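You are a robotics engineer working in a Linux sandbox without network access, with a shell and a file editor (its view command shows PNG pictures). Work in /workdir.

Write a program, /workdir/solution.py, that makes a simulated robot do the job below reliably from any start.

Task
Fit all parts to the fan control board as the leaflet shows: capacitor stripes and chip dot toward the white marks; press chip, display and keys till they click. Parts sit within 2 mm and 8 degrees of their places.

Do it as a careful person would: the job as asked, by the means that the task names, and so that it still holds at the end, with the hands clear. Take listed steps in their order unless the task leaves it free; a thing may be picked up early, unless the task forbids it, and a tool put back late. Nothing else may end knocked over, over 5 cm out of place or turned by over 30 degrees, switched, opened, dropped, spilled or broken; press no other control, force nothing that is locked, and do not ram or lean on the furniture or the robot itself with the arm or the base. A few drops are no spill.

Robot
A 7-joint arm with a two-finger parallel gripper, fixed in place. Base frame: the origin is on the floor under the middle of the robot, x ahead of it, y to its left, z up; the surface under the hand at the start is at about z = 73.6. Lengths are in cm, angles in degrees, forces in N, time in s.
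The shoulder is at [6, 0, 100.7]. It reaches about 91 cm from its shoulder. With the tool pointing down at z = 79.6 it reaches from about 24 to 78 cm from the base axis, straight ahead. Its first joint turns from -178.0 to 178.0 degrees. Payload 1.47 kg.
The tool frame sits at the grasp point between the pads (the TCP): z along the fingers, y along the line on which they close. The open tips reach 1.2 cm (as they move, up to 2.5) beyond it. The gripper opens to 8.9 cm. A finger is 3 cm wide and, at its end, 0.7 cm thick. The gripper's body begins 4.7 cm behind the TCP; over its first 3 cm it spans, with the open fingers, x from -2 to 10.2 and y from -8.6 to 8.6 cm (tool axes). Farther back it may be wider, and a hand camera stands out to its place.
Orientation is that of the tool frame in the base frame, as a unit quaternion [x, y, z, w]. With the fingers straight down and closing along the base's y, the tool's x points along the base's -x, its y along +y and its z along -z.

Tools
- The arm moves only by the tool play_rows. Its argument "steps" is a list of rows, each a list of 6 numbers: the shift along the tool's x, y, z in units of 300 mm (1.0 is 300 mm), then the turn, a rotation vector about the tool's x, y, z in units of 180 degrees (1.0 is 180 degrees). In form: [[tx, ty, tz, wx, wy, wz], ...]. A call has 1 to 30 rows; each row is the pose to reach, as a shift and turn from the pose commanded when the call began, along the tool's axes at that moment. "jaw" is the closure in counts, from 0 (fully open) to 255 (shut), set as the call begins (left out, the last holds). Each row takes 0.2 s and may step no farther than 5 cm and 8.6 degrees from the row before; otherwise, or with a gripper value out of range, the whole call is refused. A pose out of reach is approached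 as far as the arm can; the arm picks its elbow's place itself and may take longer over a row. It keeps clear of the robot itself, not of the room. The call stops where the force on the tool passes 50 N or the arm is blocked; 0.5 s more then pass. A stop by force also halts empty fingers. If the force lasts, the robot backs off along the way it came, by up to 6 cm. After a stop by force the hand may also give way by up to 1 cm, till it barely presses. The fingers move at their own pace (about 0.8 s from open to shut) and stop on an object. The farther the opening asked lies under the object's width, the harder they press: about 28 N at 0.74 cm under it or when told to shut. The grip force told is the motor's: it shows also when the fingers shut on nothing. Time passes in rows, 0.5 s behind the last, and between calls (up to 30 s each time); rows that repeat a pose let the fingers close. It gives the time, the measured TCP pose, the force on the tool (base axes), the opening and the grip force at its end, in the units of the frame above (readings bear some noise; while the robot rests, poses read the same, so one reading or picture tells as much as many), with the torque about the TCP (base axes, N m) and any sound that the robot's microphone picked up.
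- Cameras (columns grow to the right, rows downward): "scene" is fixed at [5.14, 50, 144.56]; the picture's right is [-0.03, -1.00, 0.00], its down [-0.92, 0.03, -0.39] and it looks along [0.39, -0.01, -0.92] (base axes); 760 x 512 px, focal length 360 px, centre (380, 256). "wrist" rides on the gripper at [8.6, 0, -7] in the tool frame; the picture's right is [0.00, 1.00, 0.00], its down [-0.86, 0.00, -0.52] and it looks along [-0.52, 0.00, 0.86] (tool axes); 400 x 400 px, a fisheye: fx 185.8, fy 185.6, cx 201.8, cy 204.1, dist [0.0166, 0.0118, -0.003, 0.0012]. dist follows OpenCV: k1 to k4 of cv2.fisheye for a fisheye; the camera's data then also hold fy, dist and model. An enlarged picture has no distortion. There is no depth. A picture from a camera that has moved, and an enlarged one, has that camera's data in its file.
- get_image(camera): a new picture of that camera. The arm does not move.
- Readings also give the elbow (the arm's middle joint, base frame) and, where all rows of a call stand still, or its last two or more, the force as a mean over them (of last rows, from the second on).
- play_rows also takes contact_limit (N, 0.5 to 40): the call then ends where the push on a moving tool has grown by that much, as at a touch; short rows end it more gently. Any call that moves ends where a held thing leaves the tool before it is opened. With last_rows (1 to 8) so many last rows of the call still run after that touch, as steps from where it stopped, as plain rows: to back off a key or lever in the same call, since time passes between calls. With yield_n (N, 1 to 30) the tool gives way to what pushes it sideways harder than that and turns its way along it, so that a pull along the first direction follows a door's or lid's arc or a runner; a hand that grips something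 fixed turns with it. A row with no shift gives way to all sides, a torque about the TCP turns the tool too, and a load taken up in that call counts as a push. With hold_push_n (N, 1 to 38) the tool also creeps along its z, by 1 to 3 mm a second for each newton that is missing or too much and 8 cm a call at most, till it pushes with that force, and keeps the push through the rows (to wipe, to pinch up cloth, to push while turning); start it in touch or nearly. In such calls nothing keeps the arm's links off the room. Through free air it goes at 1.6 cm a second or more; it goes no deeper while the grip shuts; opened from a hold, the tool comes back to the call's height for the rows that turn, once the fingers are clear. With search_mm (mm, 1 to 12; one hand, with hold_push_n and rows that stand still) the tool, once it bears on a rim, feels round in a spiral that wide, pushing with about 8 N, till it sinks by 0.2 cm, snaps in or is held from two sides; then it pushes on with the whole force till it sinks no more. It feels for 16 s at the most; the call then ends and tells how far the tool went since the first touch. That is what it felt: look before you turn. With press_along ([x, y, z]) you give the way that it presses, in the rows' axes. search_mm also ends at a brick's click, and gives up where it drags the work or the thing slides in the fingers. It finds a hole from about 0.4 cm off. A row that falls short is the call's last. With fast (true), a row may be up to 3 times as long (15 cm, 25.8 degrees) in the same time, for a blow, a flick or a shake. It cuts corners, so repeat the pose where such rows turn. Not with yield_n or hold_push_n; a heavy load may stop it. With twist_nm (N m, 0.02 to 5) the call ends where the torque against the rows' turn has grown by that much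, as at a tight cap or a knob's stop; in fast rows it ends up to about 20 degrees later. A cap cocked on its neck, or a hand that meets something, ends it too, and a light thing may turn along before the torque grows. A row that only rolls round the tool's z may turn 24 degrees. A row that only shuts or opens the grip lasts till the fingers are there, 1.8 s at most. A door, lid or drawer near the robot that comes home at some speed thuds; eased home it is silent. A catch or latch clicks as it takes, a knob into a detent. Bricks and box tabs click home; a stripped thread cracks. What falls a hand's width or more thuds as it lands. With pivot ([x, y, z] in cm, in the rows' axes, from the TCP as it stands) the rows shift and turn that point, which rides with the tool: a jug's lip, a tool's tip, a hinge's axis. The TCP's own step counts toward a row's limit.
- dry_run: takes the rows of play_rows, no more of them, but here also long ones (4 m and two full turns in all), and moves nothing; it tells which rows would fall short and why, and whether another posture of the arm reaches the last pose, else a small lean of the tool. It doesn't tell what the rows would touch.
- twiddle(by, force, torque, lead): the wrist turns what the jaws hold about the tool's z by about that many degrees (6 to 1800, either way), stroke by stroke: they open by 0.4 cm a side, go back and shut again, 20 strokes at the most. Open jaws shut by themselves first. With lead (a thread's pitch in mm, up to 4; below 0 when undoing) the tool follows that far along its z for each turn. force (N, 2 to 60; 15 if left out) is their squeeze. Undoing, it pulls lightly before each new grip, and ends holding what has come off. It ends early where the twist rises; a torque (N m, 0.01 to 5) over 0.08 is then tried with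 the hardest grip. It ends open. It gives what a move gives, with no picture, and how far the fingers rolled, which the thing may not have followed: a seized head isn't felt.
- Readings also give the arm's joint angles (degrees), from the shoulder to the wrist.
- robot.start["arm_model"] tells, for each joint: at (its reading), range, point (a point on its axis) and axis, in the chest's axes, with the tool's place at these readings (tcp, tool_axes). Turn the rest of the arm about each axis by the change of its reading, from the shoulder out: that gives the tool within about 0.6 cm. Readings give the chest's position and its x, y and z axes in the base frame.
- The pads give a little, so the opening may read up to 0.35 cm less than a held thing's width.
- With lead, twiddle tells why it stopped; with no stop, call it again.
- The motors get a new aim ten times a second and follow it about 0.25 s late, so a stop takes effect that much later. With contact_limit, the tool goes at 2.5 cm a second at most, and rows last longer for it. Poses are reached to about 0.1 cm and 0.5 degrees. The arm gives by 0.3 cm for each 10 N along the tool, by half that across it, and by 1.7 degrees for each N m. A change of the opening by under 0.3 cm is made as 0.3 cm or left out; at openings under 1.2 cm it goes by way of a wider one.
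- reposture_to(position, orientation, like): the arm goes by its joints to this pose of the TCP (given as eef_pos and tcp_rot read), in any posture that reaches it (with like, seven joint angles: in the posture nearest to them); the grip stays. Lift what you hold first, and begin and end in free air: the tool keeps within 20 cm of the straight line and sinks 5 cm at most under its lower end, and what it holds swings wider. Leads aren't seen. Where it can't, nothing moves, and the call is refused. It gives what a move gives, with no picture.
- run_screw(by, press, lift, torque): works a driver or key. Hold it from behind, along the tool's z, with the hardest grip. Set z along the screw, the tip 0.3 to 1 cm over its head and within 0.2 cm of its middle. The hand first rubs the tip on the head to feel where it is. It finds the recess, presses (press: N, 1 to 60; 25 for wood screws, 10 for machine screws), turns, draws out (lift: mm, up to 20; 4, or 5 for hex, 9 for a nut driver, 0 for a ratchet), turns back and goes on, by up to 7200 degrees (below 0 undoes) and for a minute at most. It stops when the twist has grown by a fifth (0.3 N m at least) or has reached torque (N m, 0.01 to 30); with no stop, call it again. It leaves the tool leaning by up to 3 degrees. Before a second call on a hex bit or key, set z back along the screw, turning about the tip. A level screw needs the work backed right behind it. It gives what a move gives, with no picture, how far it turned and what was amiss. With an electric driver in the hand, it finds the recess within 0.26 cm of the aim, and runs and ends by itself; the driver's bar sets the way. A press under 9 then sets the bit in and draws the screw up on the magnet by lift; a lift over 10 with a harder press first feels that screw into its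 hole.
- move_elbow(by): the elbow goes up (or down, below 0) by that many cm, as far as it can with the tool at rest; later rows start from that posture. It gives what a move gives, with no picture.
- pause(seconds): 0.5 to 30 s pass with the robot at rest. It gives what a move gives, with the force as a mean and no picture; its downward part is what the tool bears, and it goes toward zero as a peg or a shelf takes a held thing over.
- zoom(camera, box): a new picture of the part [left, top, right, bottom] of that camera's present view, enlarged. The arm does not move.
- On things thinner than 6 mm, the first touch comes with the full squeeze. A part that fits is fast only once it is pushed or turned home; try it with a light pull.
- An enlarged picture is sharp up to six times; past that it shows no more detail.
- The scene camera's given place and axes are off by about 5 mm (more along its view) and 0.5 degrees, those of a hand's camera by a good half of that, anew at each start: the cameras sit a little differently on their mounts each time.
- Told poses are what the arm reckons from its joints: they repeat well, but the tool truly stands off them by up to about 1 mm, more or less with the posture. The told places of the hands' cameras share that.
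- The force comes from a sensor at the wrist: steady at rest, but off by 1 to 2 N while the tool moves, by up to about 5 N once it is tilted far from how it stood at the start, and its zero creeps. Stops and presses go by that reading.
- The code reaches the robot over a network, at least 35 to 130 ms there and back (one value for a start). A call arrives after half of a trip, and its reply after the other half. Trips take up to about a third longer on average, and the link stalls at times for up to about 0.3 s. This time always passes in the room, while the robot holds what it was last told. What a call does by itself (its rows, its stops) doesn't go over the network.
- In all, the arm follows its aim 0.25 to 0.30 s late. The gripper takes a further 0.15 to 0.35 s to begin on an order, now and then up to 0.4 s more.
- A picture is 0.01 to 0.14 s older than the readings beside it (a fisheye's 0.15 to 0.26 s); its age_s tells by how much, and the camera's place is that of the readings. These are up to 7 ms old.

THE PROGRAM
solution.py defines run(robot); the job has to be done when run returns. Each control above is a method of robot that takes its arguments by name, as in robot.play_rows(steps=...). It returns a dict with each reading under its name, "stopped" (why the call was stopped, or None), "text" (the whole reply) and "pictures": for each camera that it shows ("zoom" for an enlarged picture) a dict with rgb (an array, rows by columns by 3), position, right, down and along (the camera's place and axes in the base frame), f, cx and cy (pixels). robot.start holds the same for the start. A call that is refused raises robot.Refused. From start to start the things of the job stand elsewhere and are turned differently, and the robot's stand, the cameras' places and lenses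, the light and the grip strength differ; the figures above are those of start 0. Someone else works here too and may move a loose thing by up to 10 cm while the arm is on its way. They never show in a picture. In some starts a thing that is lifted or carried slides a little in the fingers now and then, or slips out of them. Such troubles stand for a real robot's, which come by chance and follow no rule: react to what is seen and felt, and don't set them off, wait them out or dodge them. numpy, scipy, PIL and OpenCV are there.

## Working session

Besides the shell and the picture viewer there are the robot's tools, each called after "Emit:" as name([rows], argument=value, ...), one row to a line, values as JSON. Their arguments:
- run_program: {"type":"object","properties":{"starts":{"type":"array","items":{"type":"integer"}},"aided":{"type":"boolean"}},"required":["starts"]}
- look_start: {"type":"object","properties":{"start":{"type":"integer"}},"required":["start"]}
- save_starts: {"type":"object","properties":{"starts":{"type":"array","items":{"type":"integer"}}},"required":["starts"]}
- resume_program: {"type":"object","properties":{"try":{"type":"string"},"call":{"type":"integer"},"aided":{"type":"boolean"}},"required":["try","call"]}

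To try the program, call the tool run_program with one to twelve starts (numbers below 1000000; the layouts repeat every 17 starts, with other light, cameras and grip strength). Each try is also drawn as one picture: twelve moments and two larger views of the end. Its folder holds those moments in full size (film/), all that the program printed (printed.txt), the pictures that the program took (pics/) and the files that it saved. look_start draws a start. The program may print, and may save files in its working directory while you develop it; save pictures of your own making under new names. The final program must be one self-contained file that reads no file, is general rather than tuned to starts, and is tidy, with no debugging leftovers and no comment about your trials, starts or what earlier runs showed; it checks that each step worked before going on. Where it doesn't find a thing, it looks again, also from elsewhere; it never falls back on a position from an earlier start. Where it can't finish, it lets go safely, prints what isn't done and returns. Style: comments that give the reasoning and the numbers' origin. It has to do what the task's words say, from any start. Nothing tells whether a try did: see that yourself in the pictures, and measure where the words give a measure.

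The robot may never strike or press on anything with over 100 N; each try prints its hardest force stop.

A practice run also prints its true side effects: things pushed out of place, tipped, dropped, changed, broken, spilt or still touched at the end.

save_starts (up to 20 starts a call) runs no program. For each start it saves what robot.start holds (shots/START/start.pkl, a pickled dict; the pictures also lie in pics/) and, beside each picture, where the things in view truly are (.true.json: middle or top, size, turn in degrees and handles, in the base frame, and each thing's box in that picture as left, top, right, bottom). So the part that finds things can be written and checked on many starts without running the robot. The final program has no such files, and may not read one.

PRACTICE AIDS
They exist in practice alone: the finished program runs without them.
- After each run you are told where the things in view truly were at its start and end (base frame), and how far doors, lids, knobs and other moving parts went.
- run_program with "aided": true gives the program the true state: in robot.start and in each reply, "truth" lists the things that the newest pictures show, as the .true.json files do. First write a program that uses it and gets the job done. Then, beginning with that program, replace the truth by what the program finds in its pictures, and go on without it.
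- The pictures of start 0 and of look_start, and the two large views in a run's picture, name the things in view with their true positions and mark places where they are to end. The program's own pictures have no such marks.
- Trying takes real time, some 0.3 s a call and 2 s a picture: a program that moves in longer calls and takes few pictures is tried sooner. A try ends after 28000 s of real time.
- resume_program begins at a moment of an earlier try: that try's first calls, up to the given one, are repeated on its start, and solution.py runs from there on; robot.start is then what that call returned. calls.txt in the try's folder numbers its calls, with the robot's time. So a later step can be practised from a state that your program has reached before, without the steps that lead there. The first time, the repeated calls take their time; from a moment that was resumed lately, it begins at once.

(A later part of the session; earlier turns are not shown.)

```bash
cd /workdir && cat src/00_head.py src/22_parts.py; for n in $(seq 133 144); do echo "== $n"; cat runs/042_start$n/printed.txt; tail -1 runs/042_start$n/calls.txt; done
```

```text
"""Fits all twenty parts to the fan control board, in the leaflet's order.

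1. The wrist camera finds the pads, the board and the leaflet. A touch gives the board's height,
   and its holes, seen from all sides, give the camera's mounting error.
2. The table is scanned, and edge models fitted to close views tell which part lies where.
3. Each part is picked up, if need be set down and gripped anew, and felt into its holes.
4. The shut fingers press it home; the click and the height of its top show that it is.
5. In the end the whole board is looked over, and what doesn't stand right is fitted again.

A step that fails raises Trouble: the hand gets clear and empty, and the part is looked for anew.
"""

from collections import Counter, namedtuple
from contextlib import suppress
from copy import copy
from functools import cached_property, lru_cache
from heapq import heappop, heappush
from itertools import product, takewhile

import cv2
import numpy as np
from scipy import ndimage
from scipy.optimize import least_squares
from scipy.spatial import ConvexHull
from scipy.spatial.transform import Rotation


# ---------------------------------------------------------------------------
# The kit. Sizes and places were measured in calibrated close-up pictures.
# ---------------------------------------------------------------------------

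SLIMMER = 0.05  # a drum looks this much thinner than the fingers find it
# Points on a part and their shades. A contrast under faint may be mere shading or a highlight.
# A correlation under par counts against the mark.
Print = namedtuple("Print", "points shades faint par", defaults=[0.1, 0.25])


def pair(spacing):
    return [(-spacing / 2, 0), (spacing / 2, 0)]


def lettering(z, *rows):
    """Light print on a top, in cells of 0.04 x 0.084 cm."""
    xs, ys = spaced(0.02 * len(rows[0]), 0.04), 0.03 - spaced(0.042 * len(rows), 0.084)
    shades = np.array([[" .+#".index(cell) for cell in row] for row in rows])
    return Print(grid(xs, ys, [z]), shades.T.ravel())


def capacitor(name, diameter, height, spacing, colour):
    """A can with a silver top, a dark cross on that, and a light stripe."""
    radius, stripe = (diameter - SLIMMER) / 2, 35
    out = ring(spaced(180, 4))
    sleeve = np.vstack([out * radius * r + UP * height * h
                        for r, h in ((1, 0.3), (1, 0.8), (0.8, 1), (0.9, 1))])
    top = np.vstack([out * radius * r + UP * height for r in (0.35, 0.5)])
    cross = -np.exp(-((np.abs(top[:, 0]) - np.abs(top[:, 1])) / 0.05) ** 2)
    return Shape(name, [drum(2 * radius, 0, height, colour)], pair(spacing),
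                 discs=[(0, 0.73 * radius)], stripe=stripe, period=360, hull=[drum(diameter, 0, height)],
                 prints=[Print(sleeve, np.abs(heading(sleeve.T)) < stripe, 0.35), Print(top, cross)])


def chip():
    ends = np.vstack([ring(spaced(180, 20)) * 0.15 + [x, 0, 0.5] for x in (-1.45, 1.45)])
    body = box(3.7, 1.42, 0, 0.5, "black")
    return Shape("chip", [body], discs=[(-1.45, 0.24)], prints=[Print(ends, ends[:, 0] < 0, par=0.5)],
                 period=360, hull=[body, box(3.4, 1.4, -0.4, 0)])


def display():
    frame = [[-1.2, -0.9, 0.8], [1.2, -0.9, 0.8], [1.2, 0.9, 0.8], [-1.2, 0.9, 0.8]]
    digits = [([s * x, -0.6, 0.8], [s * x, 0.6, 0.8]) for s in (-1, 1) for x in (0.8, 0.93)]
    body = box(2.5, 1.9, 0, 0.8, "white")
    return Shape("display", [body, box(2.4, 1.8, 0.76, 0.815, "glass")], period=360,
                 lines=[*zip(frame, np.roll(frame, 1, 0)), *digits],
                 reversible=False, hull=[body, box(2.2, 1.6, -0.4, 0)])


def key(name, diameter, colour):
    """A cap that is plain but for the dark bore in its underside."""
    underside = np.vstack([ring(spaced(180, 20)) * radius for radius in (0.15, 0.47)])
    return Shape(name, [drum(diameter, 0, 1.1, colour)], period=0,
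                 prints=[Print(underside, norm(underside, axis=1) > 0.3)])


CHIP, DISPLAY = chip(), display()
WHITE_KEY, RED_KEY = key("white key", 1.23, "white"), key("red key", 1.49, "red")
TERMINAL = Shape(
    "terminal strip",
    [box(2.4, 1.2, 0, 1.05, "green")]
    + [box(0.11, 1.2, 1.05, 1.5, "green", x=0.762 * k) for k in (-1.5, -0.5, 0.5, 1.5)]
    + [drum(0.55, 1.05, 1.32, "metal", x=0.762 * k) for k in (-1, 0, 1)],
    [(0.762 * k, 0) for k in (-1, 0, 1)], reversible=False, hull=[box(2.4, 1.2, 0, 1.5)])
BUZZER = Shape("buzzer", [drum(1.7 - SLIMMER, 0, 1.2, "black")], pair(0.76), discs=[(0, 0.15)],
               hull=[drum(1.7, 0, 1.2)])
RELAY = Shape(
    "relay", [box(1.9, 1.55, 0, 1.55, "blue")], [(-0.65, 0), (0.65, 0.5), (0.65, -0.5)],
    period=360, prints=[lettering(1.55, "   ... ....   .. ..    ..  ...     ..   ",
                                        "  .+#+.#++#. .#+.++  .+#+ +#.#+    ##.  ",
                                        "   .#+ ..#+   +#+#.    #+.#+ ++   +#++  ",
                                        "   .#+ +#+    .##+     #+.#+ #+   ##+#. ",
                                        "   .+.+##+.    +#.     ++ +#+#.  .+. +. ")])
PURPLE = capacitor("purple capacitor", 1.25, 2.0, 0.52, "purple")
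BROWN = capacitor("brown capacitor", 1.6, 2.6, 0.75, "brown")
CHOKE = Shape(
    "choke",
    [drum(1.46, 0, 0.3, "iron"), drum(1.4, 0.3, 1.6, "copper"), drum(1.46, 1.6, 1.9, "iron")],
    pair(0.75), hull=[drum(1.5, 0, 1.9)])
YELLOW = Shape("yellow capacitor", [box(2.6, 1.1, 0, 1.9, "yellow")], pair(2.25))
GREY = Shape("grey capacitor", [box(3.2, 1.4, 0, 2.4, "grey")], pair(2.75))
COOLER = Shape(
    "cooler",
    [box(2.3, 0.23, 0, 2.5, "metal")]
    + [box(0.11, 1.6, 0, 2.5, "metal", x=0.365 * k) for k in range(-3, 4)],
    pair(1.8), hull=[box(2.3, 1.6, 0, 2.5)])
TRANSFORMER = Shape(
    "transformer",
    [box(3.0, 2.6, 0, 0.45, "black"), box(3.2, 1.2, 0.45, 2.8, "iron"),
     box(2.0, 2.55, 0.45, 2.3, "yellow")],
    [(-1.0, -0.9), (1.0, -0.9), (-0.5, 0.9), (0.5, 0.9)], period=360, reversible=False,
    prints=[lettering(2.8, "    .++.  .++.  .++.   .+  +.        .+. .+++.   .+. .+.   ",
                           "   .+ .#..+ .#..#  #.  .#..#.   .   .+#+.+#.+#+  .#+ +#.   ",
                           "     .+.   .+. +#  #+   #++#    .     #+   .++    .#.++    ",
                           "    ++.   ++.  +#  #+   +##+          #+  .#+      ###.    ",
                           "   .##++ .##++  +##+    .##.   .+.    ++ .##++.    +#+     ")])
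CLICKING = (DISPLAY, CHIP, WHITE_KEY, RED_KEY)

# The leaflet's steps 2 to 10: each part with its seat in the board's frame. That frame lies
# in the middle of the board's top, x toward the keys, y toward the transformer's row.
STEPS = [
    [(DISPLAY, (-10.3, -3.6, 0.58)), (CHIP, (-5.4, -3.6, 0.5))],
    [(WHITE_KEY, (x, -3.6, 0.4)) for x in (5.1, 7.8, 10.5)] + [(RED_KEY, (2.2, -3.6, 0.4))],
    [(TERMINAL, (-10.3, 3.6, 0)), (BUZZER, (-1.2, -3.6, 0))],
    [(RELAY, (x, 0, 0)) for x in (-10.3, -6.8, -3.3)],
    [(PURPLE, (x, 0, 0)) for x in (7.1, 10.2)],
    [(BROWN, (x, -0.2, 0)) for x in (0.3, 3.8)],
    [(CHOKE, (-2.7, 3.6, 0)), (YELLOW, (-6.3, 3.6, 0))],
    [(GREY, (10.2, 3.6, 0)), (COOLER, (5.8, 3.6, 0))],
    [(TRANSFORMER, (1.3, 3.6, 0))],
]
SEATS = [entry for step in STEPS for entry in step]
HOLES = np.array([seat + pin.centre * [1, 1, 0] for shape, seat in SEATS for pin in shape.pins])
WHITE_MARKS = np.array([np.add(seat, [0.45, side * 0.5, 0]) for shape, seat in SEATS
                        if shape.stripe for side in (-1, 1)])

BOARD_HEIGHT = 3.2
BOARD = Shape(
    "board",
    [box(25, 11, -0.2, 0, "board"), box(28.4, 13.2, -BOARD_HEIGHT, -2.75, "metal")]
    + [box(1.45, 11.9, -2.75, 0.14, "black", x=x) for x in (-13.22, 13.22)]
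    + [drum(0.95, 0.14, 0.5, "metal", x, y) for x in (-13.27, 13.27) for y in (-4.5, 4.5)]
    + [box(2.6, 2, 0, 0.45, "black", -10.3, -3.6), box(3.9, 2, 0, 0.45, "black", -5.4, -3.6)]
    + [solid for x in (2.2, 5.1, 7.8, 10.5) for solid in
       (box(1.2, 1.2, 0, 0.37, "metal", x, -3.6), drum(0.45, 0.37, 0.75, "yellow", x, -3.6))],
    pitch=0.6)
# The row of small resistors, and the space under the board.
BOARD.hull += [box(23, 0.3, 0, 0.22, y=-1.9), box(25, 10.6, -2.75, -0.2)]
FOAM_HEIGHT = 1.4
PAD = Shape("pad", [box(16.45, 22, 0.4, FOAM_HEIGHT, "foam"), box(17.2, 22.8, 0, 0.4, "black")],
            pitch=0.6)
# The leaflet's frame lies in its face, at the middle of its foot; it leans 30 degrees back.
LEAFLET = Shape("leaflet", [box(42.2, 30, -0.1, 0, "white", y=15)], pitch=0.9,
                lines=[([x, 0.8, 0], [x, 27.2, 0]) for x in (-10.1, 0, 10.1)]
                + [([-20, y, 0], [20, y, 0]) for y in (0.8, 9.6, 18.4, 27.2)],
                hull=[box(42.6, 30.6, -1.0, 0.1, y=15)])
LEAFLET_STAND = [box(43, 20.5, 0, 0.4, y=10), box(30, 10, 0, 14, y=14)]
LEAFLET_STANCE = pose(UP * 0.3, rot([60, 0, 0]))
TABLE = Shape("table", [box(144, 79, -3, 0, "wood")], pitch=1.5)
# The table stands in a corner of the room.
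WALLS = [box(10, 300, -50, 150, x=76), box(300, 10, -50, 150, y=43.5)]
== 133
All parts are fitted.
1302 1859.4 s zoom
== 134
All parts are fitted.
1706 2501.5 s zoom
== 135
chip: the fingers missed it
relay: held like this, it cannot reach its seat
relay: held like this, it cannot reach its seat
relay: held like this, it cannot reach its seat
relay: held like this, it cannot reach its seat
relay: held like this, it cannot reach its seat
relay: held like this, it cannot reach its seat
brown capacitor: held like this, it cannot reach its seat
yellow capacitor: the fingers missed it
grey capacitor: held like this, it cannot reach its seat
All parts are fitted.
1737 2647.4 s zoom
== 136
relay: after pressing, its top is +0.41 cm off
All parts are fitted.
1491 2142.6 s zoom
== 137
brown capacitor: stopped on the way (the held thing left the tool; the commanded pose is now the measured one)
All parts are fitted.
2399 3379.1 s zoom
== 138
brown capacitor: it is not where it was seen
grey capacitor: stopped on the way (the held thing left the tool; the commanded pose is now the measured one)
All parts are fitted.
1415 2018.0 s zoom
== 139
red key: it slipped out of the fingers
grey capacitor: stopped on the way (the held thing left the tool; the commanded pose is now the measured one)
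All parts are fitted.
1895 2775.5 s zoom
== 140
brown capacitor: no free way leads there
All parts are fitted.
1527 2252.6 s zoom
== 141
buzzer: it sticks in the foam
brown capacitor: stopped on the way (the held thing left the tool; the commanded pose is now the measured one)
cooler: it slipped out of the fingers
All parts are fitted.
1930 2753.2 s zoom
== 142
brown capacitor: it is not where it was seen
choke: it is not where it was seen
grey capacitor: stopped on the way (the held thing left the tool; the commanded pose is now the measured one)
All parts are fitted.
2235 3349.5 s zoom
== 143
white key: stopped on the way (the held thing left the tool; the commanded pose is now the measured one)
yellow capacitor: stopped on the way (the held thing left the tool; the commanded pose is now the measured one)
transformer: it slipped out of the fingers
transformer: it is nowhere in sight
All parts are fitted.
2415 3221.8 s zoom
== 144
All parts are fitted.
1579 2302.9 s zoom
```

```bash
cd /workdir && cat > /tmp/last.py <<'E'
import glob,os,cv2,numpy as np,sys
rows=[]
for n in map(int,sys.argv[3:]):
    fs=sorted(glob.glob(f'runs/{sys.argv[1]}_start{n}/pics/*_zoom.png'),key=lambda f:int(os.path.basename(f).split('_')[0]))
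    k=int(sys.argv[2])
    ims=[cv2.imread(f) for f in fs[-k:]]
    for im,f in zip(ims,fs[-k:]): cv2.putText(im,f'{n} {os.path.basename(f)[:4]}',(3,16),0,.5,(255,0,0),2)
    rows+=ims
c=4
while len(rows)%c: rows.append(rows[0]*0)
cv2.imwrite('v/a.png',np.vstack([np.hstack(rows[i:i+c]) for i in range(0,len(rows),c)]))
E
python3 /tmp/last.py 042 12 133; sed -n 1,303p src/80_lookout.py
```

```text
# ---------------------------------------------------------------------------
# Looking around
# ---------------------------------------------------------------------------

TABLE_HEIGHT = 73.6  # as the robot's description gives it; good to about 1 cm
BARE_SPOT = (1.3, 3.6, 0)  # the transformer's place, the last on the board to be filled
HALVES = (-6, 0, 0), (6, 0, 0)  # of the board


class Lookout:
    """Moves the camera about and keeps the world up to date."""

    def __init__(self, arm, eyes):
        self.arm, self.eyes = arm, eyes
        self.world = None
        self.lost_at = None  # where a part that has gone missing was last
        self.unseen = 0      # how many parts a search of the table has failed to find

    def expect_at(self, point, also=(), axis=UP):
        """A part that is no longer known is first looked for here."""
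        self.lost_at = point
        self.world.patches = [self.world.patch_around(point, 2.8, axis=axis), *also]

    def go(self, tool):
        self.arm.travel(tool, self.world.obstacles() if self.world else Bodies([STAND]))

    def visit(self, tool):
        """Goes to a viewpoint, if there is one and a way to it; tells whether it got there."""
        try:
            if tool is not None:
                self.go(tool)
            return tool is not None
        except NoWay:
            return False

    def station(self, eye, point, **choices):
        return self.visit(self.eyes.vantage(eye, point, self.world.bodies(), **choices))

    def wide_views(self, azimuths):
        """From 34 cm over the table and close to the robot, the hand is clear of everything."""
        here = azimuth_of(self.arm.tool[:3, 3])
        return [self.eyes.zoom([50, 0, 350, 300])
                for azimuth in sorted(azimuths, reverse=bool(here > np.mean(azimuths)))
                if any(self.visit(pose([*(SHOULDER + reach * ring(azimuth))[:2], TABLE_HEIGHT + 34],
                                       leaning(azimuth, 33))) for reach in (38, 43))]

    def look_around(self, search):
        """Runs a search on wide views; if it fails, on more of them."""
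        views = self.wide_views([-15, 30, 75])
        try:
            return search(views)
        except Trouble:
            return search(views + self.wide_views([-45, 10, 50, 100]))

    def discover(self):
        self.world = World(*self.look_around(lambda views: find_furniture(views, TABLE_HEIGHT)))
        self.world.set_height(self.world.board[2, 3] - BOARD_HEIGHT)

    def rediscover(self):
        """Finds again what someone may have moved. What isn't seen now is taken to have stayed."""
        world = self.world

        def search(views):
            world.pads = [find_pad(views, X) for X in world.pads]
            world.leaflet = find_leaflet(views, world.bench)

        with suppress(Trouble):
            self.look_around(search)
        world.set_height(world.table[2, 3])
        self.locate_board()

    def board_views(self):
        return [self.eyes.look(apply(self.world.board, half), 6.0) for half in HALVES]

    def sight_holes(self, views):
        """Aligns the board to the holes that the views of its halves show; gives these sightings."""
        world = self.world
        found = [find_holes(view, apply(world.board, half), 8.0) for view, half in zip(views, HALVES)]
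        yaws = np.add.outer([0] if world.fitted else [0, 180], np.arange(-3, 3.1, 0.5)).ravel()
        board, count = align_holes(world.board, np.vstack(found), 2.0, yaws)
        if count < 4:
            return []
        world.board = settle_board(board, np.vstack(found))
        matches = [match_holes(board, holes, 0.24) for holes in found]
        return [(view, view.project(holes[near]), HOLES[which])
                for view, holes, (near, which) in zip(views, found, matches)]

    def locate_board(self):
        """Finds the board from above, also if it was moved; gives the sightings of its holes.

        Once these are nearly all filled, its edges have to do.
        """
        world = self.world
        for x in (0, 0, -6, 6):
            if self.station(apply(world.board, [x, 0, 22]), world.board[:3, 3]):
                views = self.board_views()
                sightings = self.sight_holes(views)
                if sightings:
                    return sightings
                board, support = trace_board(world.board, views, Bodies(world.seated()))
                if world.fitted and support > 0.69:  # it scores 0.8, and 0.6 if slid along an edge
                    world.board = board
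                    return []
            if self.station(apply(world.board, [x, 0, 36]), world.board[:3, 3]):
                views = [self.eyes.look(world.board[:3, 3], 28)]
                board = find_board(views, raised(world.board, -BOARD_HEIGHT))
                world.board = same_way(board, world.board)
                world.set_height(world.table[2, 3])
        raise Trouble("the board cannot be made out")

    def track_board(self, spot, held=(), reach=0.7):
        """Corrects the board's pose by the open holes that are in sight near a spot on it.

        Tells whether it still stands about where it stood.
        """
        world, arm = self.world, self.arm
        camera = arm.tool @ MOUNT
        holes = apply(world.board, HOLES)
        screens = Bodies([(world.board, BOARD.hull), *world.seated(), *held,
                          (arm.tool, sum(hand_solids(arm.width)[:2], []))])
        ways = holes - camera[:3, 3]
        holes = holes[~screens.hide(camera[:3, 3], holes + 0.25 * UP, 0.2)
                      & (angle_between(ways, camera[:3, 2]) < 48) & (angle_between(ways, -UP) < 62)]
        target = apply(world.board, [*spot[:2], 0])
        if len(holes) > 1:
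            nearest = holes[norm(holes - target, axis=1).argmin()]
            holes = holes[norm(holes - nearest, axis=1) < 6]
            centre = (holes.min(0) + holes.max(0)) / 2
            half = norm(holes - centre, axis=1).max() + 1.2
            found = find_holes(self.eyes.look(centre, half), centre, half + 1)
            board, count = align_holes(world.board, found, reach, (0, -1.5, 1.5, -3, 3))
            if count >= max(2, 0.3 * len(holes), 0.7 * len(found)):
                world.board = settle_board(board, found)
                return True
        return False

    def feel_height(self):
        """Sets all heights by touching the bare board with the shut fingers."""
        arm, spot = self.arm, apply(self.world.board, BARE_SPOT)
        self.go(pose(spot + UP * (tip_reach(0) + 3), leaning(azimuth_of(spot))))
        if not self.track_board(BARE_SPOT, reach=1.3):
            raise Trouble("the board is not where it was seen")
        arm.set_width(0)
        arm.shift(-1.8 * UP)
        touched, height = arm.touch(-2.7 * UP), arm.tip[2]
        arm.shift(5 * UP)
        arm.set_width(FULL_WIDTH)
        if not touched:
            raise Trouble("the fingers did not meet the board")
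        self.world.set_height(height - BOARD_HEIGHT)

    def calibrate(self):
        """Finds the board exactly, the camera's mounting error and its colour cast."""
        world, stations = self.world, []
        first = self.locate_board()
        world.board = resect_board(first, world.board)
        world.set_height(world.board[2, 3] - BOARD_HEIGHT)
        self.feel_height()
        # Turning the hand parts the camera's offset from the board's; two heights give its tilt.
        for twist, x, height in ((-150, 3, 18), (-75, -4, 27), (0, 4, 18), (75, 4, 27), (150, -3, 18)):
            if self.station(apply(world.board, [x, 0, height]), world.board[:3, 3], twists=[twist]):
                stations.append(self.board_views())
        # A large error mixes up neighbouring holes, so they are matched anew as it shrinks.
        for _ in range(4):
            sightings = [sighting for views in stations for sighting in self.sight_holes(views)]
            if len(sightings) < 6:
                raise Trouble("too few views of the board's holes")
            error, world.board = adjust_camera(sightings, world.board)
            self.eyes.error = self.eyes.error @ error
            for view in sum(stations, []):
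                view.set_camera(view.camera @ error)
        whites = []
        for view, _, _ in sightings:
            marks = apply(world.board, WHITE_MARKS)
            whites.append(sample(view.rgb, view.project(marks)[None])[0][view.shows(marks)])
        whites = np.vstack(whites)
        # The darkest marks are those least likely to be burnt out.
        white = np.median(whites[whites.sum(1) <= np.percentile(whites.sum(1), 30)], 0)
        self.eyes.gains *= white.mean() / white

    def scan(self, y):
        """Views of the table at about 10 pixels per cm, from a row of stations over it."""
        bench, views = self.world.bench, []
        for x in np.arange(-40, 41, 20) * (1 if apply(inv(bench), self.arm.tip)[0] < 0 else -1):
            for back in (0, 8, 16):
                if self.station(apply(bench, [x, y - back, 38]), apply(bench, [x, y + 22, 0])):
                    views += [self.eyes.zoom([u, v, u + 105, v + 105])
                              for u, v in product((52, 148, 244), (50, 146))]
                    break
        return views

    def survey(self, rows=(0,)):
        """Maps what lies about. Known parts that don't show in it are looked at again."""
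        world = self.world
        ahead = azimuth_of(world.board[:3, 3])
        world.clutter = find_clutter(self.wide_views([ahead - 30, ahead + 5, ahead + 40]), world)
        views = [view for y in rows for view in self.scan(y)]
        slack = [1, 1, 0.01, 0.01, 0.01, 3]
        world.pads = [refine(PAD, X, views, slack, reach=0.4) for X in world.pads]
        world.leaflet = refine(LEAFLET, world.leaflet, views, slack, reach=0.6)
        world.set_height(world.table[2, 3])
        patches = find_patches(views, world, on_board=self.lost_at is not None)
        for thing in list(world.things):
            if all(norm((patch.cells - thing.centre)[:, :2], axis=1).min() > 0.5 for patch in patches):
                world.things.remove(thing)
                patches.append(world.patch_around(thing.centre, 1.0, strength=1.5))
        centre, spread = (world.board[:3, 3], 50) if self.lost_at is None else (self.lost_at, 20)
        world.patches = sorted(
            (rest for patch in patches for rest in patch.apart_from(world.things)),
            key=lambda p: -p.strength / (1 + (norm((p.centre - centre)[:2]) / spread) ** 4))[:45]

    def close_views(self, patch, others=(), turned=0):
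        """Views of a patch from above and from two sides, and of other patches on the way."""
        point, bodies = patch.centre, self.world.bodies()
        probes = point + ring(np.arange(0, 360, 60)) * 0.6 * patch.radius
        ways = [UP] + [UP * np.cos(np.radians(tilt)) + side * np.sin(np.radians(tilt))
                       for tilt in (20, 30, 42)
                       for side in ring(azimuth_of(point) + turned + np.arange(0, 360, 30))]
        hidden = [bodies.hide(point + 21 * way, probes, -0.1).mean() for way in ways]
        views, used = {p: [] for p in (patch, *others)}, []

        def merit(k):
            apart = min([angle_between(ways[k], way) for way in used], default=0)
            spread = sum(angle_between(ways[k], way) for way in used)
            return apart + 0.3 * spread - 0.3 * angle_between(ways[k], UP) - 80 * hidden[k]

        for _ in range(3):
            for k, distance in product(sorted(range(len(ways)), key=merit, reverse=True), (21, 28)):
                tool = self.eyes.vantage(point + distance * ways[k], point, bodies)
                if self.visit(tool):
                    used.append(ways[k])
                    for p in views:
                        if self.eyes.frames(tool, p.centre):
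                            views[p].append(self.eyes.look(p.centre, p.radius + 1.3))
                    break
        return views

    def inspect(self, patch, others, shapes, least):
        """Looks closely at a patch, and at others near it, and notes the parts found there.

        shapes: those to look for. least: the score that a part has to reach.
        """
        world = self.world
        for place, views in self.close_views(patch, others).items():
            if place is not patch and len(views) < 3:
                continue
            world.patches = [p for p in world.patches if p is not place]
            floors = [(height, height > world.table[2, 3] + 1)
                      for height in np.unique(place.cells[:, 2].round(3))]
            rests = place.apart_from(world.things) if views else []
            while rests:
                rest = rests.pop()
                match = identify(views, rest.cells, floors, world.bodies(), shapes, rest.axis)
                doubtful = match.score < SURE or not match.way_is_clear
                if doubtful and match.score > 0.8 * least and len(views) < 4:
                    views += self.close_views(rest, turned=75)[rest]
                    match = identify(views, rest.cells, floors, world.bodies(), shapes, rest.axis)
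                if match.score > least:
                    world.things.append(Thing(*match[:3]))
                    rests = rest.apart_from(world.things) if rest.strength else []

    def review(self):
        """Looks over the fitted parts. Those that don't stand right, even on a closer look,
        count as loose again."""
        world, views = self.world, []
        self.locate_board()
        for x in (-7, 7):
            if self.station(apply(world.board, [x, 0, 24]), apply(world.board, [x / 2, 0, 0])):
                views += [self.eyes.look(apply(world.board, [spot, 0, 1]), 6.5)
                          for spot in (x, -x / 4)]
        for place, (shape, seat) in list(world.fitted.items()):
            X, others = world.board @ seat, world.bodies(but=seat)
            patch = world.patch_around(X[:3, 3], 1.0)
            if not (stands_right(shape, X, views, others)
                    or stands_right(shape, X, self.close_views(patch)[patch], others)):
                del world.fitted[place]
                self.expect_at(X[:3, 3], world.patches)

    def find(self, shape):
        """A loose part of a shape. All others are identified too, as they may be in the way."""
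        world = self.world
        for rows, least in (((), LIKELY), ((0,), LIKELY), ((-15, 0, 18), 0.8 * LIKELY)):
            if rows:
                # What is missing may have been taken for something else.
                world.things = world.trusted()
                self.rediscover()
                self.survey(rows)
            while world.patches and world.missing():
                count = len(world.missing())
                likely = world.patches[:count + 2]
                patch = min(likely[:count], key=lambda p: norm(p.centre - self.arm.tip))
                world.patches.remove(patch)
                self.inspect(patch, [p for p in likely if 0 < norm(p.centre - patch.centre) < 6],
                             list(Counter(world.missing()) if rows else world.needed()), least)
            things = world.best(shape)
            if things and (rows or len(world.missing()) <= self.unseen):
                world.patches, self.unseen = [], len(world.missing())
                # One on the board goes first, then a lying one, as it needs more room to go in.
                return min(things, key=lambda thing: (
                    not world.on_board(thing), thing.score < SURE, thing.pose[2, 2] > 0.9))
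        raise Setback("it is nowhere in sight")
```

View /workdir/v/a.png

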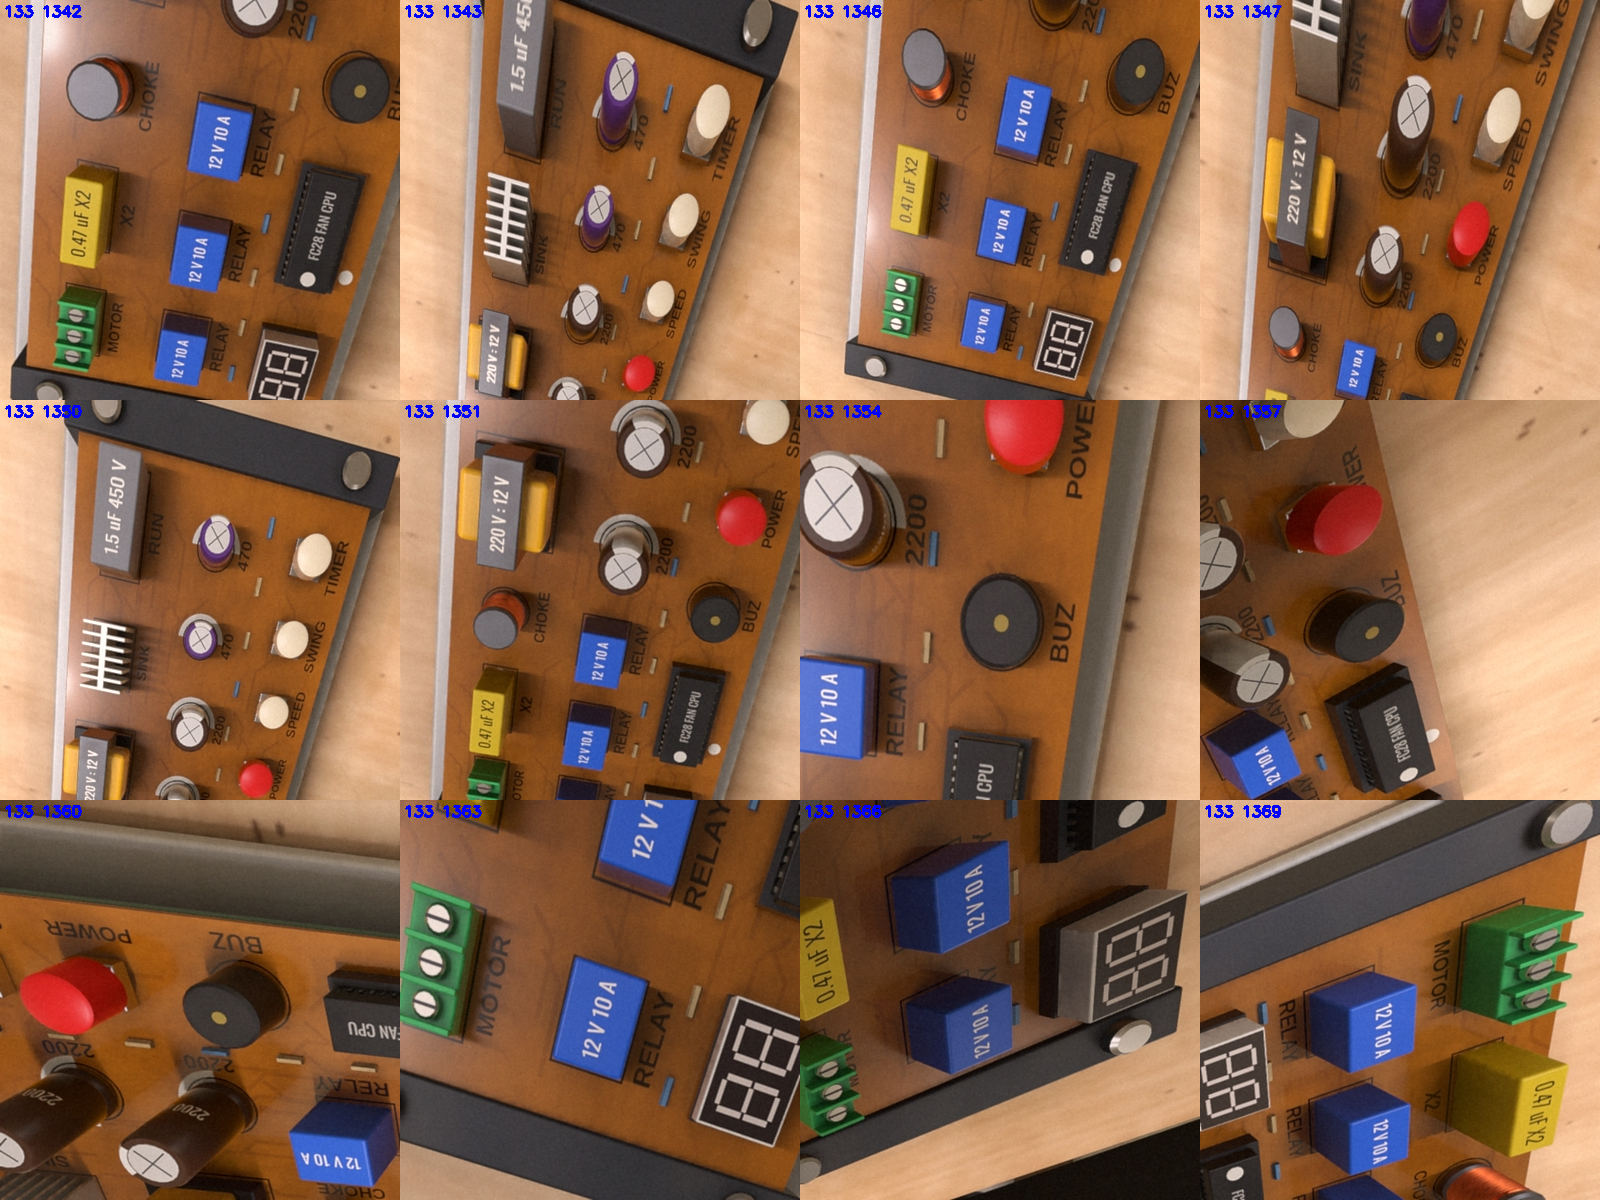

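```bash
cd /workdir && cat > dev/last.py <<'E'
"""last.py RUN out starts...: the final review's views of each try"""
import glob,os,cv2,numpy as np,sys
rows=[]
for n in map(int,sys.argv[3:]):
    fs=sorted(glob.glob(f'runs/{sys.argv[1]}_start{n}/pics/*_zoom.png'),key=lambda f:int(os.path.basename(f).split('_')[0]))
    ks=[int(os.path.basename(f).split('_')[0]) for f in fs]
    pairs=[i for i in range(len(ks)-1) if ks[i+1]==ks[i]+1][-2:]
    for i in [j for p in pairs for j in (p,p+1)]:
        im=cv2.imread(fs[i]); cv2.putText(im,f'{n} {ks[i]}',(3,16),0,.5,(255,0,0),2); rows.append(im)
c=4
while len(rows)%c: rows.append(rows[0]*0)
cv2.imwrite(sys.argv[2],np.vstack([np.hstack(rows[i:i+c]) for i in range(0,len(rows),c)]))
E
python3 dev/last.py 042 v/a.png 134 135 136 137; python3 dev/last.py 042 v/b.png 138 139 140 141; python3 dev/last.py 042 v/c.png 142 143 144
```

```text
(no output)
```

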